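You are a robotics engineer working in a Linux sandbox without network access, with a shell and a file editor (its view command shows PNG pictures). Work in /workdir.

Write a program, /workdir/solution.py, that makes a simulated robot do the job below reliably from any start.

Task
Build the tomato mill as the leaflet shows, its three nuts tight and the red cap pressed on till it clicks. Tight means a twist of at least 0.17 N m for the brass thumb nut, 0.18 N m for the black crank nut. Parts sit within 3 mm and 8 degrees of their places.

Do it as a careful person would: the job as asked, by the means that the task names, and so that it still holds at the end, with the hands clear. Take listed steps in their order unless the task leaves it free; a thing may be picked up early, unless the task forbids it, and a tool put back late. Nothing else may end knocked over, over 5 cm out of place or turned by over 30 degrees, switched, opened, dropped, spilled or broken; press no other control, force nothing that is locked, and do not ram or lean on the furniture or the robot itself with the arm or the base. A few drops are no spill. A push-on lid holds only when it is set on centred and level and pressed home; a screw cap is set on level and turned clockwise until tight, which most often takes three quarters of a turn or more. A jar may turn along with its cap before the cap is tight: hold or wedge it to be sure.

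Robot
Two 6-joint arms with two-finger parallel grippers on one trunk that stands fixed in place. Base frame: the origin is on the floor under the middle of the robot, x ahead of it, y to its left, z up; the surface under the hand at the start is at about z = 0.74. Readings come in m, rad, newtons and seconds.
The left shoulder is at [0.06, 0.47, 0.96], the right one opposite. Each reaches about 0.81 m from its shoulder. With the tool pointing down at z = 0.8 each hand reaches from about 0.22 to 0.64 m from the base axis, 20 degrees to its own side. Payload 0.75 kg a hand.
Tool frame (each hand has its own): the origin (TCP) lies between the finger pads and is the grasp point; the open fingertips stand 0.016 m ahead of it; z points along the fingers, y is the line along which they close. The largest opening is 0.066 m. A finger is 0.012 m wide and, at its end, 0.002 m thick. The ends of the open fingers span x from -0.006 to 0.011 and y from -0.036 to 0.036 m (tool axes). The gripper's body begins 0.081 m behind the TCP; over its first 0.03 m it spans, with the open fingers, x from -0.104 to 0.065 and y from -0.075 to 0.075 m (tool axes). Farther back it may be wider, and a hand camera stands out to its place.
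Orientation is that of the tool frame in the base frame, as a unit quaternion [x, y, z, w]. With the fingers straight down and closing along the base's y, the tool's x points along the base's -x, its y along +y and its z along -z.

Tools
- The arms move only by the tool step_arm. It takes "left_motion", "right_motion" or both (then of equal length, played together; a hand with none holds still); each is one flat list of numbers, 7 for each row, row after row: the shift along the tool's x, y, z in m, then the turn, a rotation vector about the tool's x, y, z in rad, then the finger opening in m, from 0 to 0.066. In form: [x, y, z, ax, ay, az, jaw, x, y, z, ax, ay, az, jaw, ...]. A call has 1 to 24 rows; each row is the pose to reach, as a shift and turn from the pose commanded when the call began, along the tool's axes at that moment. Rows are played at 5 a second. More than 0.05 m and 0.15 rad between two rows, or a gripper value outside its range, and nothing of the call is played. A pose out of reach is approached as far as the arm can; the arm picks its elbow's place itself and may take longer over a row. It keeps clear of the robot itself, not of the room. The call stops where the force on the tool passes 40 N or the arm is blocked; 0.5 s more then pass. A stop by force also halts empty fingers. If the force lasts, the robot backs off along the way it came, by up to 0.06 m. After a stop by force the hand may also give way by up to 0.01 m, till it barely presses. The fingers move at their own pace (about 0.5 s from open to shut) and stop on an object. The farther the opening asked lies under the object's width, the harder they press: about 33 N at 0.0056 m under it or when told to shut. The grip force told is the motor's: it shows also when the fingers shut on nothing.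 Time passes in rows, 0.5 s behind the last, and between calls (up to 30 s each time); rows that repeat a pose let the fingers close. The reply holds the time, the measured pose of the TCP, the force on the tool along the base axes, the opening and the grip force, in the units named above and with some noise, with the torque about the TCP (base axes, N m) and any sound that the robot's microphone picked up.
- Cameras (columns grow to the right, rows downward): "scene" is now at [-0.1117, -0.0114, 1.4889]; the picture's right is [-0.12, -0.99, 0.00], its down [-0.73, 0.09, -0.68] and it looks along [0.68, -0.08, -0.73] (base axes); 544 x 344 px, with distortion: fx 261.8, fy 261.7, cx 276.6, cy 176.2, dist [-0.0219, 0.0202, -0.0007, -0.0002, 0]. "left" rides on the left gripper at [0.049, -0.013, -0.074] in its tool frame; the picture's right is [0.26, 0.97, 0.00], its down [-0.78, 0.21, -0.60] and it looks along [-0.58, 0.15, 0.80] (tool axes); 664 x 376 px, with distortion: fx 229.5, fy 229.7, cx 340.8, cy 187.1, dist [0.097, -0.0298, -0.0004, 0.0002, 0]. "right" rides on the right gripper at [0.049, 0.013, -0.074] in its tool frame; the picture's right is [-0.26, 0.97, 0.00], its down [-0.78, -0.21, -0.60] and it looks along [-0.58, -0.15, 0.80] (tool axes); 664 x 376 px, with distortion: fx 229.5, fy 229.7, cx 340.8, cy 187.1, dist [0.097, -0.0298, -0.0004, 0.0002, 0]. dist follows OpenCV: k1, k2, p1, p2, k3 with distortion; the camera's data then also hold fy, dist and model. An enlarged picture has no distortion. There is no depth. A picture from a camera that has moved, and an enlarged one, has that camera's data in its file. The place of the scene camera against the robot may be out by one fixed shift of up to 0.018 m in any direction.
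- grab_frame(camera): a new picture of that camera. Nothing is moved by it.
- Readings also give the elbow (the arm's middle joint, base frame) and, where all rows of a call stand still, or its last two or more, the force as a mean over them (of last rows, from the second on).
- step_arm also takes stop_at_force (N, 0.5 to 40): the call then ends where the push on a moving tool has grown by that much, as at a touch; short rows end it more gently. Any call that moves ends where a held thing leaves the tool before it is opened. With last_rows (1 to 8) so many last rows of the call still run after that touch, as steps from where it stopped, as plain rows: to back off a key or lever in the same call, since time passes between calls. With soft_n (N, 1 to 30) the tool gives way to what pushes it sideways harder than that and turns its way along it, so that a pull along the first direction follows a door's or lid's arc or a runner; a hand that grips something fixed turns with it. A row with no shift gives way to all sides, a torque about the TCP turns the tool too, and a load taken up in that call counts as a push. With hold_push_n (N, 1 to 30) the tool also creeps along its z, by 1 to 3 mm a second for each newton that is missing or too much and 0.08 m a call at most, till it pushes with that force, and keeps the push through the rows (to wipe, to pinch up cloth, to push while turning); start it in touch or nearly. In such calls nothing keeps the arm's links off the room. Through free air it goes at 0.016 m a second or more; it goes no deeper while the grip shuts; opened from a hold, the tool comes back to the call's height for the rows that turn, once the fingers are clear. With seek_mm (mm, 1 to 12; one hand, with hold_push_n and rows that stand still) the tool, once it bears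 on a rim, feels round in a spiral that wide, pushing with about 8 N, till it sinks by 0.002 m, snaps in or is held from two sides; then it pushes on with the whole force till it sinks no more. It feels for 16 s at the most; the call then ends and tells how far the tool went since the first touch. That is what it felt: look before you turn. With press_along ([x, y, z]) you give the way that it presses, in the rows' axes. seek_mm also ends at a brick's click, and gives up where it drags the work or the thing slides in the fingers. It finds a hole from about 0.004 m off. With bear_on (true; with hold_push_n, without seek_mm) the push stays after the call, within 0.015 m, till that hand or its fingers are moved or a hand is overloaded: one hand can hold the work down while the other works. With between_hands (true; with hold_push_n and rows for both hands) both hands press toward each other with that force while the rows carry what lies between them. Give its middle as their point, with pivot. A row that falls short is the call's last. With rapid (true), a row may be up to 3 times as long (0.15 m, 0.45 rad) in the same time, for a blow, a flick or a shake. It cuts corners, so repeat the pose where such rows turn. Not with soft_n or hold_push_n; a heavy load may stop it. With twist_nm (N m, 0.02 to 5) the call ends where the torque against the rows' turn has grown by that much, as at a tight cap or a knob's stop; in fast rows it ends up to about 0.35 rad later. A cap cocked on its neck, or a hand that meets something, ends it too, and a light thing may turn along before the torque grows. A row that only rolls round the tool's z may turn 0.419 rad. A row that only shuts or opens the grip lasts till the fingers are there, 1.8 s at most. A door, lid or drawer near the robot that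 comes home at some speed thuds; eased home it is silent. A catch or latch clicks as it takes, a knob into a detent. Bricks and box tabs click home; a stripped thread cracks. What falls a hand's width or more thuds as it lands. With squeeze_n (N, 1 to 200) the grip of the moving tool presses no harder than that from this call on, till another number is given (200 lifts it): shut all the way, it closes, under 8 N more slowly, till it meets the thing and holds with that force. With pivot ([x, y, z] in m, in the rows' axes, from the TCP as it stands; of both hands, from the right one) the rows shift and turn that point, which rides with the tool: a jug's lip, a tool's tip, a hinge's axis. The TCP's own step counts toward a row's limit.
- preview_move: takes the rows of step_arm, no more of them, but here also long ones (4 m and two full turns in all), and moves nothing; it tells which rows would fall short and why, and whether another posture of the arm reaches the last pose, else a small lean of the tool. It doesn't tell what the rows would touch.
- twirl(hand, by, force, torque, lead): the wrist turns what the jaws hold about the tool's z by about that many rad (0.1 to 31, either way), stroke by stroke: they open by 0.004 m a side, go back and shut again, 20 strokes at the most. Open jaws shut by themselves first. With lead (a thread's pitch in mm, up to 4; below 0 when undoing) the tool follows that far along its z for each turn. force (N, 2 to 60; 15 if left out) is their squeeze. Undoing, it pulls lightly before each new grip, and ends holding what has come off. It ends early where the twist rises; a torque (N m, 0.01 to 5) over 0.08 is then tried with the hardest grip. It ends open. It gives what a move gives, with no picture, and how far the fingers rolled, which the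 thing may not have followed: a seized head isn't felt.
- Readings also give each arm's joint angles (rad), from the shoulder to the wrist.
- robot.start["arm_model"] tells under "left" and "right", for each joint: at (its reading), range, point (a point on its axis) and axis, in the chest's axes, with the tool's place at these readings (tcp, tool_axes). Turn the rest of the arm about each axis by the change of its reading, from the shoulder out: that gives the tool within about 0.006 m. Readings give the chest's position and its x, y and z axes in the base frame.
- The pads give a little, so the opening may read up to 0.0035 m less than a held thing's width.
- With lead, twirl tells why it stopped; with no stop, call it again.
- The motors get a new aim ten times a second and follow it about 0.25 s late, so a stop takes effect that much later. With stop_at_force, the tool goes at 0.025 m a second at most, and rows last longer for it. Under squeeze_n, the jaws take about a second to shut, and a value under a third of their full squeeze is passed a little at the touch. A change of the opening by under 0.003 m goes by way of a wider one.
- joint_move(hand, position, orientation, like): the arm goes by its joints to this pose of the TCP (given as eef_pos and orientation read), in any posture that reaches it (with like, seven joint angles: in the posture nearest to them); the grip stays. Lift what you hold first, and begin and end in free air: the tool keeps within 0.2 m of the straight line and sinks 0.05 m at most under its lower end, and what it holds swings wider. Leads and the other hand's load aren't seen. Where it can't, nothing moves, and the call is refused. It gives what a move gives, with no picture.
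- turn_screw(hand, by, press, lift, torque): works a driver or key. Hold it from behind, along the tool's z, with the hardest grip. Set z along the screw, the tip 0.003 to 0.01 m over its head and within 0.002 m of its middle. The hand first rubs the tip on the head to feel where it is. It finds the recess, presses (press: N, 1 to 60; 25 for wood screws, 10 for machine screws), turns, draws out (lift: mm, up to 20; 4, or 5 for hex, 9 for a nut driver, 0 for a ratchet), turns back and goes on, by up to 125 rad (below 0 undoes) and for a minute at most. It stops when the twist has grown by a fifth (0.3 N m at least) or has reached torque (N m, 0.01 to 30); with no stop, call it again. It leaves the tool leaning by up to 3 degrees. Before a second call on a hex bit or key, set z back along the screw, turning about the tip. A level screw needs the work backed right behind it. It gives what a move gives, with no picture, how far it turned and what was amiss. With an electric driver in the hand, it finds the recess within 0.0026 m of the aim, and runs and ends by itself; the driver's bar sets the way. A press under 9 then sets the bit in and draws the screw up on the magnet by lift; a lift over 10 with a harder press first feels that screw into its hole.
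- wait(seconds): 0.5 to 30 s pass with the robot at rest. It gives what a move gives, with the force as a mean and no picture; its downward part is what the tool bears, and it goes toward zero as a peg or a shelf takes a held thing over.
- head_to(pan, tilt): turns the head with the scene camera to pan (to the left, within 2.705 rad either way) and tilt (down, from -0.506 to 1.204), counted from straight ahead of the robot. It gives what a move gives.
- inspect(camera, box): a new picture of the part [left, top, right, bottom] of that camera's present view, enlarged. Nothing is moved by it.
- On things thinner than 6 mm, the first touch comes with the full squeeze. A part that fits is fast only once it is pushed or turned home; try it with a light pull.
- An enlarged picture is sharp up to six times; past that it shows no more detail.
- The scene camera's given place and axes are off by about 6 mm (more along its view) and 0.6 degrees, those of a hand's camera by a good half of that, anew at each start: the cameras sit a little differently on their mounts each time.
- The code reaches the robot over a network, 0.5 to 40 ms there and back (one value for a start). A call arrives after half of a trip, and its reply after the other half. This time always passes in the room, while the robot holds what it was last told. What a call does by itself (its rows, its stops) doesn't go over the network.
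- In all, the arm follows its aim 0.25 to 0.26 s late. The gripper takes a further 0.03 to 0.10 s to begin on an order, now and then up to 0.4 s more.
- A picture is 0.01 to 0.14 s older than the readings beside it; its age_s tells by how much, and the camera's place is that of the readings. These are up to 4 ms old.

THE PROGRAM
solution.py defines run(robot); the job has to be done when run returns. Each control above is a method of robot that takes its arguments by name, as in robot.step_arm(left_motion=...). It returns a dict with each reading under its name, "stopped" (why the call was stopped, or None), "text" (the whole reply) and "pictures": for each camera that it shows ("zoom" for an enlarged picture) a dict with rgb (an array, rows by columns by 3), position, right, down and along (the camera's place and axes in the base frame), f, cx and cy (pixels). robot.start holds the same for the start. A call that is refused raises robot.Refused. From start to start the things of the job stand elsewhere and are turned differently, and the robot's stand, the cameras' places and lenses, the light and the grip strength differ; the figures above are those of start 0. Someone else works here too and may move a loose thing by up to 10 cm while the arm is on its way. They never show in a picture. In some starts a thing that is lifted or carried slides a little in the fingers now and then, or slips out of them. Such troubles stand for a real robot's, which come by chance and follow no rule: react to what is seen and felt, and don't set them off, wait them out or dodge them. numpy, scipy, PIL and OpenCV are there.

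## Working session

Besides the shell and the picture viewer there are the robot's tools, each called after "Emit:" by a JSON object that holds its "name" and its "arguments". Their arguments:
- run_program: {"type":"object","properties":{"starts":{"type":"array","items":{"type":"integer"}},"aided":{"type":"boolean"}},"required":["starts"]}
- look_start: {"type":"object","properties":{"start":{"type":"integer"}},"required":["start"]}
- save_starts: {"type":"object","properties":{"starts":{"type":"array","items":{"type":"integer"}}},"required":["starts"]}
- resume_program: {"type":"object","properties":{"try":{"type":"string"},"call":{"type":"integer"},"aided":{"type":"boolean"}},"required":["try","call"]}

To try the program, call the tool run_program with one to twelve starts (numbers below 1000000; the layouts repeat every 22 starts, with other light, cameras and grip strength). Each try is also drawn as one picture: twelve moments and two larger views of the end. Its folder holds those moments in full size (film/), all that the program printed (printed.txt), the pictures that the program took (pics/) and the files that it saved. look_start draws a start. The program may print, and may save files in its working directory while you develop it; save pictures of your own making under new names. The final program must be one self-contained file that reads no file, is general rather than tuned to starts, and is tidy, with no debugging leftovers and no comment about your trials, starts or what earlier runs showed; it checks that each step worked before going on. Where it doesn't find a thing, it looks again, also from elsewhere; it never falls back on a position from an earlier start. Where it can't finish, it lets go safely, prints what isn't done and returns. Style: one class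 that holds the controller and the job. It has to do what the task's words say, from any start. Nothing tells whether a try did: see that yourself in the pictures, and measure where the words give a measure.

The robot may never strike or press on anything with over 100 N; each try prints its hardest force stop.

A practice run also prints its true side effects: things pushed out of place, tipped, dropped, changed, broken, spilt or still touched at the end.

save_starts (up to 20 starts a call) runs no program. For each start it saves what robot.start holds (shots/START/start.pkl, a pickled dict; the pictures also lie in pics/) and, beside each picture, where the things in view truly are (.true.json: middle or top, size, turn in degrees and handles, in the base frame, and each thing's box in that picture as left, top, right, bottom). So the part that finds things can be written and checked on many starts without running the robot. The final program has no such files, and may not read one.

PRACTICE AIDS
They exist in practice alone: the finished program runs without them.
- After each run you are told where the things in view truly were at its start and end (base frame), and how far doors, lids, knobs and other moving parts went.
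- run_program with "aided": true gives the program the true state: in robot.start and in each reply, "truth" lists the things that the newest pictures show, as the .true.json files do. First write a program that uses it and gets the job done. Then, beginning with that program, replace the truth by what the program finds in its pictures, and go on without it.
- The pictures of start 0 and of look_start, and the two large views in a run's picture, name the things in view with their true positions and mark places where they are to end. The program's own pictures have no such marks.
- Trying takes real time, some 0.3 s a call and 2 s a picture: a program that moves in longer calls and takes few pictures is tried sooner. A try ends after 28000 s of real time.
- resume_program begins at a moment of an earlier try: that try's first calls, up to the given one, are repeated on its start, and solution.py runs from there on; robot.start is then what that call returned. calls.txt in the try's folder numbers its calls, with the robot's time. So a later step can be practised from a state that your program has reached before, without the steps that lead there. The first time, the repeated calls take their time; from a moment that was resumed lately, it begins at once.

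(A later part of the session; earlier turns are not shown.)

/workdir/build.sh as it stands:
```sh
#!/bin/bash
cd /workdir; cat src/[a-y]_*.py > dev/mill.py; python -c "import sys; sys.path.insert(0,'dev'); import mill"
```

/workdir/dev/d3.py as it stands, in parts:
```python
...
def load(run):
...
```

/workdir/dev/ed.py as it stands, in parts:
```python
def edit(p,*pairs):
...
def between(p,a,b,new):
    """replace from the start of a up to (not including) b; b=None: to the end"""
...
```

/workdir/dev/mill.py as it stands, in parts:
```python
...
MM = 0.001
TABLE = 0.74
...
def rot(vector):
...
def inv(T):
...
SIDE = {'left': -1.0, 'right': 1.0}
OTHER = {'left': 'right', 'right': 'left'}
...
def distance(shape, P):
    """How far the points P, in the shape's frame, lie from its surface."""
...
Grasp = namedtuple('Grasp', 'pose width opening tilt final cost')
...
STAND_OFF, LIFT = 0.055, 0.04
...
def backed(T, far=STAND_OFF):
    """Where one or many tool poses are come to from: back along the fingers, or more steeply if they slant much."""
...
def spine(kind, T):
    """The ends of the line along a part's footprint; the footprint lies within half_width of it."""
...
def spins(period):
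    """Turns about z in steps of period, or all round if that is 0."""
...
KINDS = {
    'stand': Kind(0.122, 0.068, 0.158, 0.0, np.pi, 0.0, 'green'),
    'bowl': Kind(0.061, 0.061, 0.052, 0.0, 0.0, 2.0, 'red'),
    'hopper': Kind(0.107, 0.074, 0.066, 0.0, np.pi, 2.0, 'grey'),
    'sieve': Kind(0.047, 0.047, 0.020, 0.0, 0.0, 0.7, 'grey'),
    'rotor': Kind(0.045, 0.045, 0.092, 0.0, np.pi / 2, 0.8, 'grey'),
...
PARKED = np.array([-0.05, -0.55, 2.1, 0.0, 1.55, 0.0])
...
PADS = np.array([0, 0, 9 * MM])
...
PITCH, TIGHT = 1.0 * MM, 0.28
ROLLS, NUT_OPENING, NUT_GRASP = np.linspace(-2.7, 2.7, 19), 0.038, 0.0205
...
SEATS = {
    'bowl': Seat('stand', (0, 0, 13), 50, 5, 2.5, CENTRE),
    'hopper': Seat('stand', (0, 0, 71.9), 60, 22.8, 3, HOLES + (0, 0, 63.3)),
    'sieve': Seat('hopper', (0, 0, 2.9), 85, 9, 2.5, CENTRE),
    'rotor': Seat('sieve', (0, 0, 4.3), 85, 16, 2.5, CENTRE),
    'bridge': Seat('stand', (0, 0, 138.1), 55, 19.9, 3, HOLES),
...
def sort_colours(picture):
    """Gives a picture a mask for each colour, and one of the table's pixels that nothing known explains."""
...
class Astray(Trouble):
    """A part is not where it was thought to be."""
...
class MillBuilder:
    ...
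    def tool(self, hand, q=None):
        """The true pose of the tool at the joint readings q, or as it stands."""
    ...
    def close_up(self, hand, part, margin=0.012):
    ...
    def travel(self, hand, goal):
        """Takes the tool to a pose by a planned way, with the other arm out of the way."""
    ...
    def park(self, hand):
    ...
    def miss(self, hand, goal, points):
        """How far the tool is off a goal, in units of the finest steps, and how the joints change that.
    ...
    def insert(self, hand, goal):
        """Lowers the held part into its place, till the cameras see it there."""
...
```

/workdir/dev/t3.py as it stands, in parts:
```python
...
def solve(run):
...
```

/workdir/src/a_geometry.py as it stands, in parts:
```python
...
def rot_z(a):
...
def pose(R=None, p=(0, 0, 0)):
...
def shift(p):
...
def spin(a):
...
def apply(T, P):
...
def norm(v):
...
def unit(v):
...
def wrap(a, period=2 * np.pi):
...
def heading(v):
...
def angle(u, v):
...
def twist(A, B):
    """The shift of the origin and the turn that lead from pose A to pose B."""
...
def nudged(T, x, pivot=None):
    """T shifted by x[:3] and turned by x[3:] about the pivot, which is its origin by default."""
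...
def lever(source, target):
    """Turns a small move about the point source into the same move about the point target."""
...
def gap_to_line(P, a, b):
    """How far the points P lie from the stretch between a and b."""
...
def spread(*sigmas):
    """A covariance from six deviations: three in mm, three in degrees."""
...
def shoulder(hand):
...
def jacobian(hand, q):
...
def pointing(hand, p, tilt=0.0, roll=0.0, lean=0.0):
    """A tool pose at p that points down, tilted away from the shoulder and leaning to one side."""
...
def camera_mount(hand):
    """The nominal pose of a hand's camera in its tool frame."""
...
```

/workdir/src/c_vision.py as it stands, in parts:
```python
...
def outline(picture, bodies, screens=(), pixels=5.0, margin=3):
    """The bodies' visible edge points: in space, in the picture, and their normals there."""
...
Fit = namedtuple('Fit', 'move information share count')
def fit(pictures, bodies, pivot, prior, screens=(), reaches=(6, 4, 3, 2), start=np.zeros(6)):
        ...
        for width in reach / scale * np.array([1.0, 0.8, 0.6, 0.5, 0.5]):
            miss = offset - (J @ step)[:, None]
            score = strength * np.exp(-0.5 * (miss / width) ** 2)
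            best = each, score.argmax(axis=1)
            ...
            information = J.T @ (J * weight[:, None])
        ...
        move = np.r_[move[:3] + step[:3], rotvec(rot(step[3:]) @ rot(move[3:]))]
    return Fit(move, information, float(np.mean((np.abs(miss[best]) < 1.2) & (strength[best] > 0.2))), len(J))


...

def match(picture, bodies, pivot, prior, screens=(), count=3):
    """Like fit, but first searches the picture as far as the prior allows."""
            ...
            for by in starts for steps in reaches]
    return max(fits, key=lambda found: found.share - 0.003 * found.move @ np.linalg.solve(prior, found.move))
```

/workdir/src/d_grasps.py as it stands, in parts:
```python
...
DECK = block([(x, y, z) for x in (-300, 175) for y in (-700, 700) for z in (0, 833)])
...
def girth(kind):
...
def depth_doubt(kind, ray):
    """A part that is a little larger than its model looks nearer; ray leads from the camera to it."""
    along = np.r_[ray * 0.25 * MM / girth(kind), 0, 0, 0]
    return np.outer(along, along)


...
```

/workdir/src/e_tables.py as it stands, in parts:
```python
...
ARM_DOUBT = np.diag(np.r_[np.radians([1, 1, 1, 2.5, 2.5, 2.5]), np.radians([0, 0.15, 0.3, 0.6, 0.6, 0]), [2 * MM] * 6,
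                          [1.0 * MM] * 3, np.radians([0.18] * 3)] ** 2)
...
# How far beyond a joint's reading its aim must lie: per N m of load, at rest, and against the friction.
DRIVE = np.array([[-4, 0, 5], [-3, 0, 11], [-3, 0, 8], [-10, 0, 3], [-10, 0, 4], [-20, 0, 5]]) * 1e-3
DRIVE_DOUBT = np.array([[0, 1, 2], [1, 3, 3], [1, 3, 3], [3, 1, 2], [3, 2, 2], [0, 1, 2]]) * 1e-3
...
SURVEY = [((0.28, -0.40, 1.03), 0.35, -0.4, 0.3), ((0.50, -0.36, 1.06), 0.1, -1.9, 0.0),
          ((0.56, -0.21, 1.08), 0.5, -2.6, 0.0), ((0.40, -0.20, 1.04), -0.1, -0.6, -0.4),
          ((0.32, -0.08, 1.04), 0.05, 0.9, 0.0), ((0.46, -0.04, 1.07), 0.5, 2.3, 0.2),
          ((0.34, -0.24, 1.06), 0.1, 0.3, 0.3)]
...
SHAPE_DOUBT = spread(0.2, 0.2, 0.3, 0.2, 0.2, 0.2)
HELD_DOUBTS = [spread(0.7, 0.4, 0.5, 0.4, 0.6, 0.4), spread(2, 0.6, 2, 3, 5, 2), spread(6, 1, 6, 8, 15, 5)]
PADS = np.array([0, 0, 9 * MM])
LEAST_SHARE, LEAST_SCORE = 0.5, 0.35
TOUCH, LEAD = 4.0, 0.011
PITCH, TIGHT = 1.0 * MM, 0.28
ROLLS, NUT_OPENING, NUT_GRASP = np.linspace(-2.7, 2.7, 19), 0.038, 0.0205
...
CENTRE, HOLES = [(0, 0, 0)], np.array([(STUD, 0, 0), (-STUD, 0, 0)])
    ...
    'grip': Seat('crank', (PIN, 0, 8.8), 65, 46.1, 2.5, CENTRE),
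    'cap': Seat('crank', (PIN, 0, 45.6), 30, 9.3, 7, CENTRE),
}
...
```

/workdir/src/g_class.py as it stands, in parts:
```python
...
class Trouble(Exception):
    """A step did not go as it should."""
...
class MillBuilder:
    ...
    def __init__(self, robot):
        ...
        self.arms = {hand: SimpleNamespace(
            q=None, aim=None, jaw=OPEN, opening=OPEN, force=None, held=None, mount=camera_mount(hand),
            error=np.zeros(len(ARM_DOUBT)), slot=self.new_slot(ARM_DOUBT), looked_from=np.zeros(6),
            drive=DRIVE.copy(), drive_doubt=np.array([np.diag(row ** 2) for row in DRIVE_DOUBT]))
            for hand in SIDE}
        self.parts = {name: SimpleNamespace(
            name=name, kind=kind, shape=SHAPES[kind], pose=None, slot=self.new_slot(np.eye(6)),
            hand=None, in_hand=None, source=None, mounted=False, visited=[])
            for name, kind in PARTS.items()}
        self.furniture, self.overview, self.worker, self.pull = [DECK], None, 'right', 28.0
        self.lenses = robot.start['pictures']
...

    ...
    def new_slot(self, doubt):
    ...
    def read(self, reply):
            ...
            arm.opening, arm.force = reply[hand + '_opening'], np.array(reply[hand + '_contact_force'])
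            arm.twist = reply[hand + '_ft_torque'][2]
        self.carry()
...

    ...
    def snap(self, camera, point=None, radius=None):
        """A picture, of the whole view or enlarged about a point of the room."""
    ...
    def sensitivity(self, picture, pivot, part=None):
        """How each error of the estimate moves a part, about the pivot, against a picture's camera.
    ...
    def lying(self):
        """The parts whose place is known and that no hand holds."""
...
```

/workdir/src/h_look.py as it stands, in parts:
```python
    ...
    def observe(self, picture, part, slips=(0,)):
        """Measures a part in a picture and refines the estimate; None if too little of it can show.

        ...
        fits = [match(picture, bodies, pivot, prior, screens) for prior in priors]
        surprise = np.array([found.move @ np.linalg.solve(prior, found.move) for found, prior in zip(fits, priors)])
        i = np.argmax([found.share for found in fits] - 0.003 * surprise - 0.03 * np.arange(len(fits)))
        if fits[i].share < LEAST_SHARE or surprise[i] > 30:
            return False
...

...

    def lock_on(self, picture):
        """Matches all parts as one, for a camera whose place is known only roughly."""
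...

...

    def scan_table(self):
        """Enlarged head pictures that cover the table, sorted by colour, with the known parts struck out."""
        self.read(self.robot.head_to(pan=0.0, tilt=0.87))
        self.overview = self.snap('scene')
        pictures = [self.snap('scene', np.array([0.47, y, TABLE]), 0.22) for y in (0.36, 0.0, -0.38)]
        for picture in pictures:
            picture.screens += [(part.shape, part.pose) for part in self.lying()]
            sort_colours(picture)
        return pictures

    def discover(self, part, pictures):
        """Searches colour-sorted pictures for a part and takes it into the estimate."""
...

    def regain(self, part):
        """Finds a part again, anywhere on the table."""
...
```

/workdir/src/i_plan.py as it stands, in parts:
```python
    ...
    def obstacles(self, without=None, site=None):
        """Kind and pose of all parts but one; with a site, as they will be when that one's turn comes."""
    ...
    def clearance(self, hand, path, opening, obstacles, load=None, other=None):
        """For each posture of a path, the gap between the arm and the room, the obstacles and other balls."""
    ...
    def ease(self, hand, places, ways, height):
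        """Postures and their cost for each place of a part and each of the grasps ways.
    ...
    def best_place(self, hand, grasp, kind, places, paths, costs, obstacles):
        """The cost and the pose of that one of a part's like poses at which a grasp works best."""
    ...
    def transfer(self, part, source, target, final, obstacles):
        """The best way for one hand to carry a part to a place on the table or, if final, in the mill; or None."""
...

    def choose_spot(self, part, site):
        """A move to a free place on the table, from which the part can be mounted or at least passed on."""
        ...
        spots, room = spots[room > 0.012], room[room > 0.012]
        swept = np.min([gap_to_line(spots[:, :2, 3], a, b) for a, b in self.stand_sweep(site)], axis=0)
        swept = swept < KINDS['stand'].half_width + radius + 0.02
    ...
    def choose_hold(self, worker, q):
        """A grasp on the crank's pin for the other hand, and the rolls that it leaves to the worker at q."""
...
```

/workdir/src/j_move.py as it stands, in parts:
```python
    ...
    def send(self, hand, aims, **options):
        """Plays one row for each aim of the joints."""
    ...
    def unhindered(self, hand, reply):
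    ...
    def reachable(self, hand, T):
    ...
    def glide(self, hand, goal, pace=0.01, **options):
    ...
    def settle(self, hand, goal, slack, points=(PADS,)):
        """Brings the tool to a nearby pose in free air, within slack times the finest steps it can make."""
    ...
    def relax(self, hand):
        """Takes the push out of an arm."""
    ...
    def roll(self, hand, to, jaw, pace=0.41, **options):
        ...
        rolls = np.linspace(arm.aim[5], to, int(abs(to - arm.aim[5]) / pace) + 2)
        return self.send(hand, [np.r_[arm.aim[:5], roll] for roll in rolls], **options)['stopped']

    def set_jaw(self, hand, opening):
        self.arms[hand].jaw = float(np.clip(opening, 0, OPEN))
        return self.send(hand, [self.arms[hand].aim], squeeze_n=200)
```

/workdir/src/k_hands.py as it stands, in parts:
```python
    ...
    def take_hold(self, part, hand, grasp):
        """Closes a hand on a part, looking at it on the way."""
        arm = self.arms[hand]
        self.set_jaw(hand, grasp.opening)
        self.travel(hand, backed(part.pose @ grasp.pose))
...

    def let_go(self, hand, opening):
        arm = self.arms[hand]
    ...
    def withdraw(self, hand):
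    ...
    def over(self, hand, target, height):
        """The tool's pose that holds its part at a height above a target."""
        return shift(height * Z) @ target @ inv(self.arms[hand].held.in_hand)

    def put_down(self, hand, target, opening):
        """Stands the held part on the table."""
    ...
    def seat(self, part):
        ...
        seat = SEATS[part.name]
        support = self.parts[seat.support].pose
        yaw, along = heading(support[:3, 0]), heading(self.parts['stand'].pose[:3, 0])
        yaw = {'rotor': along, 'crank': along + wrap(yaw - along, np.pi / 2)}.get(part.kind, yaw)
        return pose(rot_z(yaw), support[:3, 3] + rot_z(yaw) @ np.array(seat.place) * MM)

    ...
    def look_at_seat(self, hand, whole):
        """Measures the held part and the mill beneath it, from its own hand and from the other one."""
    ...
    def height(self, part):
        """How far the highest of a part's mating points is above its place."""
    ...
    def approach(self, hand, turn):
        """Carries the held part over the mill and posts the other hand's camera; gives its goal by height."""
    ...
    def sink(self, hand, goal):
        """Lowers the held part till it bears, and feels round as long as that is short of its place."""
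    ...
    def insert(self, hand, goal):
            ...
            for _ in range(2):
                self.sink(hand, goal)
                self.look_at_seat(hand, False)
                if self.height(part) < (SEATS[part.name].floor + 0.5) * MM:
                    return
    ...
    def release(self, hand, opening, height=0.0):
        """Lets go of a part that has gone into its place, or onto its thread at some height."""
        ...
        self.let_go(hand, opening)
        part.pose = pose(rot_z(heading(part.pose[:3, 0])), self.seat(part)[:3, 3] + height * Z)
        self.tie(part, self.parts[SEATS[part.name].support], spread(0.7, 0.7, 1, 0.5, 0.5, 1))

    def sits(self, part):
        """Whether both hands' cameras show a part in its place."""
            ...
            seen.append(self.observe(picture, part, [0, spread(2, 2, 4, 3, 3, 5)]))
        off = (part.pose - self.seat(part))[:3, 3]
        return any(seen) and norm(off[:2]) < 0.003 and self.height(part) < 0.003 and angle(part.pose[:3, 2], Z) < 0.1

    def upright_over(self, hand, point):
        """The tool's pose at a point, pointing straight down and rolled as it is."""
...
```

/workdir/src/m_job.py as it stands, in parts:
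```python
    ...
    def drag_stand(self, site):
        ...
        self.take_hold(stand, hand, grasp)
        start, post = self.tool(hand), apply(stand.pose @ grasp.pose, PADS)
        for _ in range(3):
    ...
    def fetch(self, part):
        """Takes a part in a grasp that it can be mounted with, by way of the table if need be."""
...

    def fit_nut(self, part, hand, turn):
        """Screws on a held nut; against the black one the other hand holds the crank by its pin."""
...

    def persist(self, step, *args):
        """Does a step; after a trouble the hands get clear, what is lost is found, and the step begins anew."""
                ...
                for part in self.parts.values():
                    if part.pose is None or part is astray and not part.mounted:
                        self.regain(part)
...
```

```bash
cd /workdir; W=420 ./lg 022_start18 1029 1176 | grep -v " see " | tail -32; W=200 ./lg 022_start18 636 660;  W=200 ./lg 022_start12 120 130; W=200 ./lg 022_start18 818 830
```

```text
1029  pick grip left G(tilt 0.45)
1043  settle 5 [ 1. -0.4 1.8 -0.3 0. 0.2]
1051  settle 7 [ 0.7 -0. 0.9 -0.2 -0.1 -0.1]
1054  -> T(0.4 left G(tilt 0.45))
1054  approach left [-0. 0. 0.]
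1061  seen off [ 2. -1.2 61.7] tilt 4.3 yaw 30.2 F [-2.3 4.1 -1.2] w 24.5
1061  -> .
1061  insert left .
1064  seen off [ 0.1 4.2 51.5] tilt 5.1 yaw 31.0 F [-3.4 5.8 -2. ] w 24.5
1067  settle 3 [ 0.3 0.4 -0.3 0.3 0.5 0.1]
1083  sink off [ 2.3 1.8 48.1] tilt 1.0 yaw 30.6 F [-2.3 1.8 -1.2] w 24.5 :: 1.0,0.5,46.4|1 0.9,0.6,46.2|-0 1.0,0.6,46.2|-1 1.0,0.5,46.2|-0 1.0,0.6,46.2|1 v1.4,0.0,46.0|1 v1.8,-0.5,46.3|1 v1.5,0.0,45.8|1 v1.3,-0.1,45.4|1 v1.5,0.3,45.1|3 W1.3,-0.5,43.6|3 W0.1,-1.8,43.7|3 W2.0,-1.6,43.6|3 v0.7,-0.4,43.6|4 :: off [ 0.7 -0.4 43.6] tilt 1.6 yaw 30.3 F [-2.6 0.8 3.5] w 24.5
1085  seen off [ 0.9 -0.6 43.4] tilt 1.6 yaw 30.5 F [-2.6 0.8 3.5] w 24.5
1089  seen off [ 2.2 0.4 51.9] tilt 0.1 yaw 30.8 F [ 4. -6. 1.1] w 24.5
1094  settle 5 [-0. -0.4 -0.6 -0.3 0.2 0.1]
1106  sink off [-0.1 1.9 46.5] tilt 1.0 yaw 30.5 F [-2.6 3.3 -0.6] w 24.5 :: 0.4,0.4,45.5|0 v-0.5,-0.3,44.3|-1 v0.7,0.5,43.6|0 v0.3,0.2,43.7|1 v0.4,0.2,43.6|2 v1.4,-1.1,43.7|3 v0.9,-0.6,43.6|4 W0.5,-1.2,43.6|5 W1.0,-0.6,43.0|6 W0.8,-1.1,43.0|6 :: off [ 0.8 -1.1 43. ] tilt 0.9 yaw 29.9 F [ 0.4 -1.8 6. ] w 24.5
1108  seen off [ 1.3 -2.1 43.5] tilt 2.0 yaw 30.0 F [ 0.4 -1.8 6. ] w 24.5
1112  seen off [ 0.3 2.2 51.6] tilt 0.4 yaw 30.6 F [-3. 5.3 -2.8] w 24.5
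1115  settle 3 [ 0.6 -0.5 -0.2 -0.2 -0.5 -0.1]
1132  sink off [ 0.9 -1.2 51.8] tilt 0.5 yaw 30.0 F [-2.2 2.4 -0.1] w 24.5 :: v1.1,-0.3,51.0|2 v-0.6,1.0,46.5|1 -0.4,-0.7,46.8|1 1.5,-0.2,46.2|2 0.3,0.1,45.9|-1 v0.2,0.2,44.5|-1 v0.7,-0.3,44.3|-1 v0.3,-0.1,43.5|1 v0.3,-0.4,43.5|2 v0.4,-0.4,43.5|4 v0.8,-0.4,43.4|3 v0.7,-0.5,43.4|5 W1.9,-2.5,43.4|6 W0.9,-0.9,43.1|6 W2.5,-0.3,43.1|8 :: off [ 2.5 -0.3 43.1] tilt 0.8 yaw 30.4 F [ 2.6 -3.5 8.3] w 24.5
1134  seen off [ 2.9 -1.4 43.2] tilt 1.8 yaw 30.5 F [ 2.6 -3.5 8.3] w 24.5
1138  seen off [-2.3 -0.3 54.6] tilt 0.8 yaw 29.6 F [-4.9 5.8 -1.7] w 24.5
1139  settle 1 [ 0.2 -0.5 0.2 0. 0.3 0.3]
1157  sink off [ 0.7 -0.6 53.2] tilt 0.2 yaw 30.5 F [ 0.9 -0.1 2.1] w 24.5 :: v0.5,-0.4,51.5|1 v0.6,-0.1,50.6|1 v-0.7,0.4,44.9|-1 v-0.4,0.5,44.4|-0 v0.4,0.6,43.5|0 v0.3,0.6,43.5|2 v0.7,-0.1,43.6|3 v0.7,0.0,43.5|3 v0.7,0.1,43.5|4 v0.5,-0.1,43.5|5 v0.5,-0.0,43.5|5 v1.0,-0.2,43.5|8 W2.1,-1.9,43.3|7 W1.5,-1.0,43.0|10 W1.2,0.1,42.4|5 v1.4,-0.4,42.2|11 :: off [ 1.4 -0.4 42.2] tilt 1.7 yaw 29.6 F [ 1.2 -0.1 10.8] w 24.5
1159  seen off [ 2.6 -2.4 43.2] tilt 3.7 yaw 29.3 F [ 1.2 -0.1 10.8] w 24.5
1168  sink off [ 2.9 -2.9 43. ] tilt 3.8 yaw 29.3 F [-0.8 -0.6 2.1] w 24.5 :: v1.9,-2.3,43.0|4 v1.8,-2.2,43.0|6 v1.4,-1.7,42.9|7 W0.3,-0.2,42.7|4 v1.9,-0.7,42.8|8 W0.8,0.5,42.4|8 W1.1,1.9,41.4|6 v2.3,1.1,41.7|7 :: off [ 2.3 1.1 41.7] tilt 3.7 yaw 30.0 F [-1.4 3.2 7.4] w 24.5
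1170  seen off [ 4.3 -2.8 43.5] tilt 14.6 yaw 30.0 F [-1.4 3.2 7.4] w 24.5
1171  TROUBLE Trouble the grip does not go into its place
1171  back_off right
1173  back_off left
1176  put_down left [501.9 37.2 740. ] 0.0425
1176  TROUBLE Trouble the left arm cannot reach [0.5 0.04 0.81]
1176  back_off right
641  settle 8 [-0. 0.3 -0.1 -0.3 -0.1 0.1]
643  ! stopped in row 8 (right hand): the held thing left the tool; the commanded pose is now the measured one
643  TROUBLE Trouble the right arm was stopped: stopped in row 8 (right hand): the held thing left the tool; the commanded pose is now the measured one
643  back_off left
644  back_off right
646  regain second brass nut
652  mount second brass nut
652  fetch second brass nut
652  pick second brass nut right G(tilt 0.00)
655  see r brass 0.67/150 -0.3 2.4 -1.8 0.1 -0.1 -0
657  see r crank 0.92/140 ; brass 0.72/54
659  see r brass 0.69/204 0.3 0.6 -0.8 -0.1 0.1 0
660  settle 2 [-0.2 -0.5 -2.3 0.2 0.5 0. ]
120  see r black*0 0.64/184 1.1 0.6 -2.4 -0.2 -0 0
120  put_down right [ 304. -225. 740.] 0.0455
123  see r black*0 0.63/184 1 0.6 -2 -0.1 0.1 -0
127  TROUBLE Astray the black nut did not stay where it was put
127  see r NO black 0.50/216 -0.2 0.2 -1.2 0 0.1 0
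127  back_off left
128  back_off right
130  regain black nut
818  see r hopper 1.00/276 ; rotor 0.90/51 ; bridge 0.97/166 ; brass 0.89/35 0.7 2.8 -1.2 -0 0 -0; crank*0 0.91/247
818  SITS crank off [ 0.1 -0.1 0.1] tilt 2.6 yaw -0.1
818  mount black nut
818  fetch black nut
818  pick black nut right G(tilt 0.00)
822  see r black 0.58/168 -0.5 0.3 -1.9 -0.1 -0 0
824  see r stand 0.83/89 -0.6 -0.2 1 -0.3 0.1 -0.1; bowl 0.72/29 ; black 0.87/60 0 0.6 -2.5 0 0 0; grip 0.89/37 -0.5 2.6 -1.3 -0 0 -0; cap 0.82/22 -0.2 0.7 -1.5 0 0 0
825  TROUBLE Astray the black nut is not where it was
825  see r NO black 0.49/229 -0.5 0.6 -1.8 -0.2 -0.1 -0
825  back_off left
826  back_off right
829  regain black nut
```

```bash
cd /workdir; o=runs/022_start18/ov; python mont.py v/a.jpg 3 0.6 $o/0817_left.jpg $o/1029_right.jpg $o/1060_left.jpg $o/1063_left.jpg $o/1064_right.jpg $o/1085_right.jpg $o/0825_right.jpg $o/0822_right.jpg runs/022_start12/ov/0127_right.jpg; python - <<'E'
import sys,glob; sys.path.insert(0,'/workdir/dev')
from data import *
for run in ['022_start0','022_start12','022_start18']:
  for f in sorted(glob.glob('/workdir/runs/%s/ck_*'%run))[-5:]:
    d,_=pickle.load(open(f,'rb')); P=d['parts']; c=P['crank'].pose; r=P['rotor'].pose
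    if c[2,3]>0.8: print(f[14:], 'crank tilt in own frame',np.degrees(c[:3,:3].T@np.cross(Z,c[:3,2])).round(1),'yaw-stand %.1f'%np.degrees(wrap(heading(c[:3,0])-heading(P['stand'].pose[:3,0]))),'rotor tilt',np.degrees(c[:3,:3].T@np.cross(Z,r[:3,2])).round(1),'z',c[2,3].round(4))
E
```

```text
022_start0/ck_0764_mount_crank.pkl crank tilt in own frame [-0.5  2.7 -0. ] yaw-stand -0.9 rotor tilt [-0.3  0.3 -0. ] z 0.8916
022_start0/ck_0784_fetch_black_nut.pkl crank tilt in own frame [-0.5  2.7 -0. ] yaw-stand -0.9 rotor tilt [-0.3  0.3 -0. ] z 0.8917
022_start12/ck_0862_fetch_grip.pkl crank tilt in own frame [-0.1  2.7 -0. ] yaw-stand -1.2 rotor tilt [0.1 0.5 0. ] z 0.8915
022_start12/ck_1003_fetch_grip.pkl crank tilt in own frame [-0.1  2.7  0. ] yaw-stand -1.2 rotor tilt [0.1 0.5 0. ] z 0.8914
022_start12/ck_1148_fetch_grip.pkl crank tilt in own frame [-0.1  2.7  0. ] yaw-stand -1.2 rotor tilt [0.2 0.5 0. ] z 0.8914
022_start12/ck_1208_mount_grip.pkl crank tilt in own frame [-0.1  2.7 -0. ] yaw-stand -1.3 rotor tilt [0.2 0.5 0. ] z 0.8914
022_start12/ck_1232_fetch_cap.pkl crank tilt in own frame [-0.1  2.7 -0. ] yaw-stand -1.3 rotor tilt [0.2 0.5 0. ] z 0.8914
022_start18/ck_0818_mount_crank.pkl crank tilt in own frame [0.1 2.6 0. ] yaw-stand -1.3 rotor tilt [-0.1 -0.1 -0. ] z 0.8916
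022_start18/ck_0855_fetch_black_nut.pkl crank tilt in own frame [0.1 2.6 0. ] yaw-stand -1.3 rotor tilt [-0.2 -0.1 -0. ] z 0.8917
022_start18/ck_1029_mount_black_nut.pkl crank tilt in own frame [0.  2.5 0. ] yaw-stand -1.7 rotor tilt [-0.2 -0.  -0. ] z 0.8917
022_start18/ck_1054_fetch_grip.pkl crank tilt in own frame [-0.   2.5  0. ] yaw-stand -1.7 rotor tilt [-0.2 -0.  -0. ] z 0.8917
```

View /workdir/v/a.jpg

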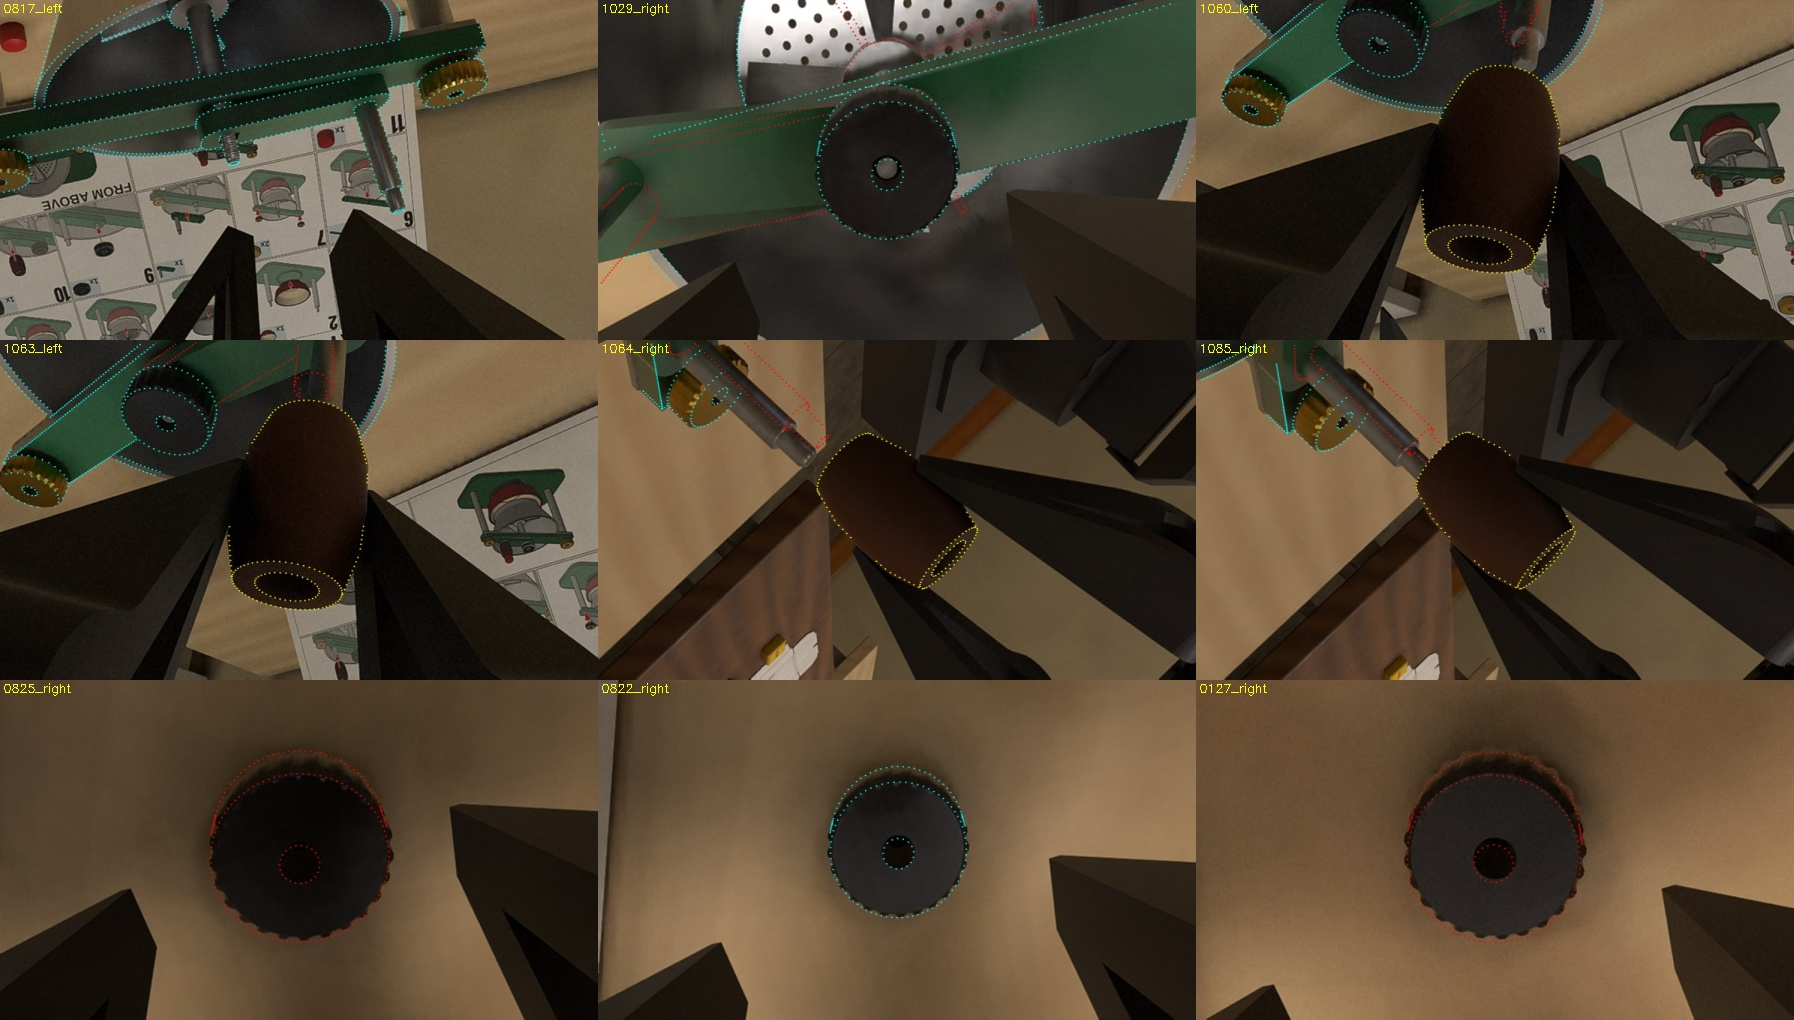

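```bash
cd /workdir; rm -rf /tmp/src_bak3; cp -r src /tmp/src_bak3; cat dev/ed.py; cat > /tmp/e1.py <<'E'
import sys; sys.path.insert(0,'/workdir/dev')
from ed import *
edit('c_vision.py',"""    return Fit(move, information, float(np.mean((np.abs(miss[best]) < 1.2) & (strength[best] > 0.2))), len(J))""",
"""    met = (np.abs(miss[best]) < np.maximum(1.2, 0.27 * MM * norm(J[:, :3]))) & (strength[best] > 0.2)
    return Fit(move, information, float(met.mean()), len(J))""",
"""    return max(fits, key=lambda found: found.share - 0.003 * found.move @ np.linalg.solve(prior, found.move))""",
"""    return max(fits, key=lambda found: merit(found, prior))""",
"""def match(picture""","""def surprise(found, prior):
    return found.move @ np.linalg.solve(prior, found.move)


def merit(found, prior):
    return found.share - 0.003 * surprise(found, prior)


def match(picture""")
edit('d_grasps.py',"ray * 0.25 * MM / girth(kind)","ray * (0.005 + 0.2 * MM / girth(kind))")
edit('e_tables.py',"[[-4, 0, 5], [-3, 0, 11], [-3, 0, 8], [-10, 0, 3]","[[-13, 0, 5], [-3, 0, 11], [-3, 0, 8], [-12, 0, 3]",
"PADS = np.array","MILL_SLIP, CRANK_TURN = spread(4, 4, 0, 0, 0, 2.5), spread(0, 0, 0, 0, 0, 9)\nPADS = np.array",
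"TOUCH, LEAD = 4.0, 0.011","TOUCH, LEAD, WAIST_LEAD = 4.0, 0.011, 0.095",
"PITCH, TIGHT = 1.0 * MM, 0.28","PITCH, TIGHT = 1.0 * MM, 0.26",
"30, 9.3, 7, CENTRE","30, 9.3, 7.5, CENTRE")
edit('g_class.py',"self.furniture, self.overview, self.worker, self.pull = [DECK], None, 'right', 28.0","self.furniture, self.overview, self.worker = [DECK], None, 'right'",
"arm.twist = reply[hand + '_ft_torque'][2]","arm.twist = -told[:3, 2] @ reply[hand + '_ft_torque']",
"force=None, held=None, mount=camera_mount(hand),\n","force=None, twist=None, held=None,\n            mount=camera_mount(hand), ",
"            mount=camera_mount(hand),             error","            mount=camera_mount(hand), error",
"self.new_slot(ARM_DOUBT), looked_from=np.zeros(6),\n            drive=DRIVE.copy(), drive_doubt","self.new_slot(ARM_DOUBT),\n            looked_from=np.zeros(6), drive=DRIVE.copy(),\n            drive_doubt",
"source=None, mounted=False","source=None, fitter=None, mounted=False")
edit('h_look.py',"""        surprise = np.array([found.move @ np.linalg.solve(prior, found.move) for found, prior in zip(fits, priors)])
        i = np.argmax([found.share for found in fits] - 0.003 * surprise - 0.03 * np.arange(len(fits)))
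        if fits[i].share < LEAST_SHARE or surprise[i] > 30:""",
"""        i = np.argmax([merit(*pair) for pair in zip(fits, priors)] - 0.03 * np.arange(len(fits)))
        if fits[i].share < LEAST_SHARE or surprise(fits[i], priors[i]) > 30:""",
"""    def lock_on(self""",'''    def groups(self):
        """The parts of the mill that may slide as one, and those that may turn as one, with their doubts."""
        mill = [part for part in self.lying() if part.mounted]
        turning = [part for part in mill if part.kind in ('rotor', 'crank', 'black', 'grip', 'cap')]
        return [(parts, doubt) for parts, doubt in ((mill, MILL_SLIP), (turning, CRANK_TURN)) if parts]

    def move_group(self, parts, move, doubt):
        """Notes a common move of parts, about the first one's origin, and the doubt about it."""
        origin, G = parts[0].pose[:3, 3], np.zeros((len(self.covariance), 6))
        for part in parts:
            part.pose = nudged(part.pose, move, origin)
            G[part.slot] = lever(origin, part.pose[:3, 3])
        self.covariance += G @ doubt @ G.T

    def jostle(self):
        """Allows for the little that a touch may have moved the mill and turned its crank."""
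        for parts, doubt in self.groups():
            self.move_group(parts, np.zeros(6), doubt / 50)

    def track(self, picture, parts, doubt):
        """Lets a group of parts follow a larger move, if a picture shows that they have made one."""
        bodies, names = [(part.shape, part.pose) for part in parts], [part.name for part in parts]
        screens = picture.screens + [(part.shape, part.pose) for part in self.parts.values()
                                     if part.name not in names and (part.hand or part.mounted)]
        seen = outline(picture, bodies, screens)[0]
        if len(seen) < 80:
            return
        pivot = seen.mean(axis=0)
        H = self.sensitivity(picture, pivot, parts[0])
        A, prior = H[:, parts[0].slot], H @ self.covariance @ H.T + 4 * SHAPE_DOUBT
        still, wide = merit(match(picture, bodies, pivot, prior, screens, 1), prior), prior + A @ doubt @ A.T
        if still < 0.72:
            moved = match(picture, bodies, pivot, wide, screens)
            if merit(moved, wide) > max(still + 0.08, LEAST_SHARE):
                self.move_group(parts, doubt @ A.T @ np.linalg.solve(wide, moved.move), doubt / 10)

    def observe_mill(self, picture):
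        for parts, doubt in self.groups():
            self.track(picture, parts, doubt)
        for part in self.lying():
            if part.mounted:
                self.observe(picture, part)

    def lock_on(self''')
between('h_look.py',"    def regain(self, part):",None,'''    def search_views(self):
        """Pictures to search in: those of the head, then those of each hand from all over the table."""
        for hand in SIDE:
            self.park(hand)
        yield self.scan_table()
        for hand in SIDE:
            for place, *angles in SURVEY[1:]:
                self.travel(hand, pointing(hand, place * np.array([1, SIDE[hand], 1]), *angles))
                yield [self.sorted_out(self.snap(hand))]
            self.park(hand)

    def regain(self, part):
        """Finds a part again, anywhere on the table; one that is not there may still be on the mill."""
        last, part.pose = part.pose, None
        if any(self.discover(part, pictures) for pictures in self.search_views()):
            part.mounted = False
        elif part.mounted:
            part.pose = last
        else:
            raise Trouble('the %s is nowhere to be seen' % part.name)
''')
edit('h_look.py',"""        pictures = [self.snap('scene', np.array([0.47, y, TABLE]), 0.22) for y in (0.36, 0.0, -0.38)]
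        for picture in pictures:
            picture.screens += [(part.shape, part.pose) for part in self.lying()]
            sort_colours(picture)
        return pictures
""","""        return [self.sorted_out(self.snap('scene', np.array([0.47, y, TABLE]), 0.22)) for y in (0.36, 0.0, -0.38)]
""",'''    def scan_table(self):
        """Enlarged head pictures that cover the table, sorted by colour, with the known parts struck out."""
''','''    def sorted_out(self, picture):
        """The picture sorted by colour, with the known parts struck out."""
        picture.screens += [(part.shape, part.pose) for part in self.lying()]
        sort_colours(picture)
        return picture

    def scan_table(self):
        """Enlarged head pictures that cover the table."""
''',"if part.name not in names and (part.hand or part.mounted)]","if part.name not in names and part.pose is not None and (part.hand or part.mounted)]")
E
python /tmp/e1.py
```

```text
def edit(p,*pairs):
    p='/workdir/src/'+p if '/' not in p else p
    s=open(p).read()
    for a,b in zip(pairs[::2],pairs[1::2]):
        assert s.count(a)==1,(p,s.count(a),a)
        s=s.replace(a,b)
    open(p,'w').write(s)
def between(p,a,b,new):
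    """replace from the start of a up to (not including) b; b=None: to the end"""
    p='/workdir/src/'+p if '/' not in p else p
    s=open(p).read(); i=s.index(a); j=len(s) if b is None else s.index(b,i+1)
    open(p,'w').write(s[:i]+new+s[j:])
```

```bash
cd /workdir; cat > /tmp/e2.py <<'E'
import sys; sys.path.insert(0,'/workdir/dev')
from ed import *
edit('k_hands.py',"""    def observe_mill(self, picture):
        for part in self.lying():
            if part.mounted:
                self.observe(picture, part)

""","",
"return shift(height * Z) @ target @ inv(self.arms[hand].held.in_hand)","return target @ shift(height * Z) @ inv(self.arms[hand].held.in_hand)",
"""        support = self.parts[seat.support].pose
        yaw,""","""        support = self.parts[seat.support].pose
        if seat.support == 'crank':
            return support @ shift(np.array(seat.place) * MM)
        yaw,""",
"""                self.sink(hand, goal)
""","""                self.sink(hand, goal)
                self.jostle()
""",
"""        part.pose = pose(rot_z(heading(part.pose[:3, 0])), self.seat(part)[:3, 3] + height * Z)
""","""        seat = self.seat(part)
        part.pose, part.mounted = seat @ shift(height * Z) @ spin(heading(part.pose[:3, 0]) - heading(seat[:3, 0])), True
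""",
"""        off = (part.pose - self.seat(part))[:3, 3]
        return any(seen) and norm(off[:2]) < 0.003 and self.height(part) < 0.003 and angle(part.pose[:3, 2], Z) < 0.1
""","""        if not any(seen):
            raise Astray(part, 'does not show in its place')
        off = twist(self.seat(part), part.pose)
        return norm(off[:2]) < 0.003 and self.height(part) < 0.003 and angle(part.pose[:3, 2], Z) < 0.12
""",
"""    def let_go(self""",'''    def haul(self, hand, by):
        """Slides what the hand has hold of over the table; gives the way that it has come.

        The waist is soft: where it strains, strokes of the stiffer joints keep the load sliding."""
        arm, start, width = self.arms[hand], self.tool(hand), self.arms[hand].opening
        for stroke in range(40):
            T = self.tool(hand)
            rest = by - (T - start)[:3, 3] * [1, 1, 0]
            if norm(rest) < 0.005 or arm.opening < width - 0.003:
                break
            if stroke % 4 < 2 and abs(arm.aim[0] - arm.q[0]) > 0.8 * WAIST_LEAD:
                outward = unit((T[:3, 3] - shoulder(hand)) * [1, 1, 0])
                rest = rest - outward * (0.03 + max(rest @ outward, 0))
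            aim = arm.aim + self.reachable(hand, shift(rest * min(1, 0.025 / norm(rest))) @ T) - arm.q
            aim[0] = np.clip(aim[0], arm.q[0] - WAIST_LEAD, arm.q[0] + WAIST_LEAD)
            self.send(hand, list(np.linspace(arm.aim, aim, 4)[1:]))
        self.relax(hand)
        return (self.tool(hand) - start)[:3, 3] * [1, 1, 0]

    def let_go(self''')
between('k_hands.py',"    def upright_over(self",None,'''    def over_nut(self, hand, part):
        """The tool's pose round a nut, pointing straight down and rolled as it is."""
        R = self.tool(hand)[:3, :3]
        return pose(rot(np.cross(R[:, 2], -Z)) @ R, part.pose[:3, 3] + NUT_GRASP * Z)

    def start_nut(self, hand, rolls):
        """Gives the held nut its first turn under a light push and lets go of it on its thread."""
        part = self.arms[hand].held
        self.roll(hand, rolls[1], 0, twist_nm=0.15)
        self.jostle()
        self.look_at_seat(hand, False)
        if self.height(part) > SEATS[part.name].floor * MM:
            raise Trouble('the %s does not take its thread' % part.name)
        self.release(hand, NUT_OPENING, self.height(part))

    def tighten(self, hand, limit):
        """Turns a nut in small steps, till it bears the twist wanted or the fingers begin to roll off it.

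        Gives the greatest twist that it has borne."""
        arm = self.arms[hand]
        roll, borne = SIDE[hand] * arm.aim[5] + 0.1, 0.0
        self.roll(hand, roll, NUT_OPENING)
        friction = arm.twist
        self.roll(hand, roll, 0)
        start, width = self.tool(hand), arm.opening
        while borne < TIGHT and roll < limit:
            roll += 0.25 if borne < 0.07 else 0.1
            self.unhindered(hand, self.roll(hand, roll, 0))
            borne = max(borne, arm.twist - friction)
            if norm((self.tool(hand) - start)[:2, 3]) > 0.003 or arm.opening < width - 0.0015:
                break
        return borne

    def screw(self, part, hand, rolls):
        """Runs a nut down its thread in strokes between two rolls, and tightens it."""
        arm, snug, borne = self.arms[hand], self.height(part) < 0, [0.0]
        for _ in range(int(80 / np.ptp(rolls)) + 6):
            self.roll(hand, rolls[0], NUT_OPENING)
            picture = self.close_up(hand, part)
            self.track(picture, *self.groups()[0])
            if not self.observe(picture, part, [spread(0.2, 0.2, 0.4, 0.2, 0.2, 0), spread(2, 2, 2, 1, 1, 0)]):
                raise Astray(part, 'does not show on its thread')
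            self.settle(hand, self.over_nut(hand, part), 2.5)
            start = SIDE[hand] * arm.q[5]
            if snug:
                borne.append(self.tighten(hand, rolls[1]))
                snug = borne[-1] > 0.07
            else:
                pace = 0.41 if self.height(part) > 0.0018 else 0.2
                snug = bool(self.roll(hand, rolls[1], 0, pace, twist_nm=0.08)['stopped'])
            part.pose = shift(-Z * PITCH * (SIDE[hand] * arm.q[5] - start) / (2 * np.pi)) @ part.pose
            self.set_jaw(hand, NUT_OPENING)
            # Fingers that roll off early still prove the twist, if they have reached it twice.
            if borne[-1] > TIGHT or sorted(borne)[-2:][0] > 0.8 * TIGHT:
                self.jostle()
                return
        raise Trouble('the %s does not get tight' % part.name)

    def press(self, hand):
        """Pushes the held cap down harder and harder, as long as it keeps to the pin; tells whether it clicked."""
        arm, cap = self.arms[hand], self.arms[hand].held
        free = arm.force[2]
        for _ in range(30):
            J = jacobian(hand, arm.q)
            reply = self.send(hand, [arm.aim + np.linalg.solve(J, -0.0025 * np.eye(6)[2])])
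            off = (cap.pose - self.seat(cap))[:3, 3]
            if 'click' in reply['text'] or reply['stopped'] or arm.force[2] - free > 28 or off[2] < -0.004:
                break
        self.jostle()
        return 'click' in reply['text']
''')
edit('j_move.py',"for roll in rolls], **options)['stopped']","for roll in rolls], **options)",
"return self.send(hand, [self.arms[hand].aim], squeeze_n=200)","return self.send(hand, [self.arms[hand].aim])")
between('m_job.py',"        start, post = self.tool(hand), apply","        self.set_jaw(hand, grasp.opening)","""        post = apply(stand.pose @ grasp.pose, PADS)
        moved = self.haul(hand, by)
""")
between('m_job.py',"    def fit_nut(self","    def persist(self",'''    def fit_nut(self, part):
        """Screws on a nut, or goes on with that; against the black one the other hand holds the crank by its pin."""
        crank = self.parts['crank']
        if not part.mounted:
            part.fitter = self.fetch(part).hand
        hand, other = part.fitter, OTHER[part.fitter]
        place = self.seat(part)[:3, 3] + NUT_GRASP * Z
        q = self.reachable(hand, pointing(hand, place))
        hold, rolls = self.choose_hold(hand, q) if part.kind == 'black' else (None, ROLLS[[0, -1]])
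        first = pointing(hand, place, roll=rolls[0] + 0.15)
        if part.mounted:
            self.park(other)
            self.set_jaw(hand, NUT_OPENING)
            self.travel(hand, backed(first))
            self.observe_mill(self.snap(hand))
            self.glide(hand, self.over_nut(hand, part), 0.005)
        else:
            self.insert(hand, self.approach(hand, spin(heading((inv(self.seat(part)) @ first @ part.in_hand)[:3, 0]))))
        if hold:
            self.take_hold(crank, other, hold)
        holding = self.tool(other)
        if not part.mounted:
            self.start_nut(hand, rolls)
        self.screw(part, hand, rolls)
        if hold:
            self.settle(other, holding, 4)
            self.set_jaw(other, hold.opening)
            self.withdraw(other)
            self.move_group([crank], np.zeros(6), spread(0.3, 0.3, 0.5, 1, 1.5, 2))
        self.withdraw(hand)

    def mount(self, part):
        """Puts a part into its place and makes sure that it is there."""
        if part.kind in ('brass', 'black'):
            self.fit_nut(part)
        else:
            plan = self.fetch(part)
            self.insert(plan.hand, self.approach(plan.hand, plan.turn))
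            if part.kind == 'cap' and not self.press(plan.hand):
                raise Trouble('the cap does not click')
            self.release(plan.hand, plan.grasp.opening)
            self.withdraw(plan.hand)
        if not self.sits(part):
            raise Trouble('the %s does not sit in its place' % part.name)

    def crank_angle(self):
        return wrap(heading(self.parts['crank'].pose[:3, 0]) - heading(self.parts['stand'].pose[:3, 0]), np.pi)

    def align_crank(self):
        """Turns the crank by its grip till it lies along the bridge again."""
        grip = self.parts['grip']
        for _ in range(5):
            if abs(self.crank_angle()) < 0.06:
                return
            turn = np.r_[0, 0, 0, 0, 0, np.clip(-self.crank_angle(), -0.35, 0.35)]
            goal = nudged(grip.pose, turn, self.parts['crank'].pose[:3, 3])
            plan = self.transfer(grip, grip.pose, goal, False, self.obstacles(grip))
            if plan is None:
                break
            self.park(OTHER[plan.hand])
            self.take_hold(grip, plan.hand, plan.grasp)
            goal = shift((goal - grip.pose)[:3, 3]) @ self.tool(plan.hand)
            self.glide(plan.hand, goal, 0.003)
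            self.settle(plan.hand, goal, 4)
            self.set_jaw(plan.hand, plan.grasp.opening)
            self.move_group(self.groups()[1][0], turn, CRANK_TURN / 10)
            self.withdraw(plan.hand)
            self.observe_mill(self.snap(plan.hand))
        raise Trouble('the crank does not come to lie along the bridge')

    def back_off(self, hand):
        """Brings a hand into free air; what it still carries goes back onto the table."""
        arm = self.arms[hand]
        part = arm.held
        if np.abs(arm.q - PARKED).max() < 0.1:
            return
        self.relax(hand)
        if part and arm.opening > 0.001:
            if norm((part.pose - self.seat(part))[:2, 3]) < 0.02 and self.parts[SEATS[part.name].support].mounted:
                rise = SEATS[part.name].clear * MM - self.height(part)
                self.glide(hand, shift(max(rise, 0) * Z) @ self.tool(hand), 0.005)
            self.park(OTHER[hand])
            self.put_down(hand, self.choose_rest(hand), arm.opening + 0.018)
        else:
            if part:
                part.hand, part.pose, arm.held = None, None, None
            self.set_jaw(hand, arm.opening + 0.015 * (arm.jaw == 0))
            if self.clearance(hand, [arm.q], arm.opening, self.obstacles())[0] < 0.03:
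                self.withdraw(hand)

''')
edit('m_job.py',"if part.pose is None or part is astray and not part.mounted:","if part.pose is None or part is astray:",
"""        for hand in SIDE:
            self.park(hand)
""","""        self.persist(self.align_crank)
        for hand in SIDE:
            self.park(hand)
""")
between('i_plan.py',"    def choose_spot(self","        swept = np.min(",'''    def free_spots(self, part):
        """Places on the table that have room for a part, however it is turned, and the room to spare."""
        radius = KINDS[part.kind].radius + KINDS[part.kind].middle
        spots = np.array([shift([x, y, TABLE]) for x in np.arange(0.215 + radius, 0.62, 0.025)
                          for y in np.arange(-0.6, 0.57, 0.025)])
        room = np.min([distance(shape, spots[:, :3, 3] + 0.01 * Z) for shape in self.furniture]
                      + [gap_to_line(spots[:, :2, 3], *spine(other.kind, other.pose)) - KINDS[other.kind].half_width
                         for other in self.lying() if other is not part], axis=0) - radius
        return spots[room > 0.012], room[room > 0.012]

    def choose_rest(self, hand):
        """A place on the table, best the one it came from, where a part can be stood as it is held."""
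        part = self.arms[hand].held
        places = np.vstack([[part.source] * bool(part.source[2, 3] < TABLE + 0.005) + [], *(
            self.free_spots(part)[0] @ spin(a) for a in np.arange(8) * np.pi / 4)])
        grasp = Grasp(inv(part.in_hand), 0, self.arms[hand].opening + 0.018, 0, False, 0)
        paths, costs = self.ease(hand, places, [grasp], LIFT)
        costs = costs[:, 0] + 10 * norm((places - part.source)[:, :2, 3])
        place = self.best_place(hand, grasp, part.kind, places, paths[:, 0], costs, self.obstacles(part))[1]
        if place is None:
            raise Trouble('there is no place to put the %s down' % part.name)
        return place

    def choose_spot(self, part, site):
        """A move to a free place on the table, from which the part can be mounted or at least passed on."""
        kind, seat = KINDS[part.kind], SEATS[part.name]
        radius, (spots, room) = kind.radius + kind.middle, self.free_spots(part)
        new = np.min([norm(spots[:, :2, 3] - p[:2]) for p in [part.pose[:3, 3]] + part.visited], axis=0) > 0.037
        spots, room = spots[new], room[new]
''')
edit('i_plan.py',"""        places = np.vstack([[part.source] * bool(part.source[2, 3] < TABLE + 0.005) + [], *(
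            self.free_spots(part)[0] @ spin(a) for a in np.arange(8) * np.pi / 4)])
""","""        places = np.vstack([part.source[None], *(self.free_spots(part)[0][:, None] @ spins(np.pi / 4))])
        places = places[places[:, 2, 3] < TABLE + 0.005]
""")
E
python /tmp/e2.py && ./build.sh && grep -n "push" src/*.py
```

```text
src/g_class.py:69:    def loads(self, hand, q, push=np.zeros(3)):
src/g_class.py:71:        return joint_loads(hand, q, -push - (KINDS[held.kind].weight * Z if held else 0))
src/j_move.py:3:    def aim_for(self, hand, q, way, push=np.zeros(3)):
src/j_move.py:5:        return q + (np.c_[self.loads(hand, q, push), np.ones(6), way] * self.arms[hand].drive).sum(axis=1)
src/j_move.py:7:    def play(self, hand, path, push=np.zeros(3), learn=True, **options):
src/j_move.py:14:            last, aim = q, self.aim_for(hand, q, way, push)
src/j_move.py:136:        """Takes the push out of an arm."""
src/k_hands.py:82:        self.glide(hand, self.over(hand, target, -0.001), 0.002, push=-1.0 * Z, learn=False)
src/k_hands.py:221:        """Gives the held nut its first turn under a light push and lets go of it on its thread."""
```

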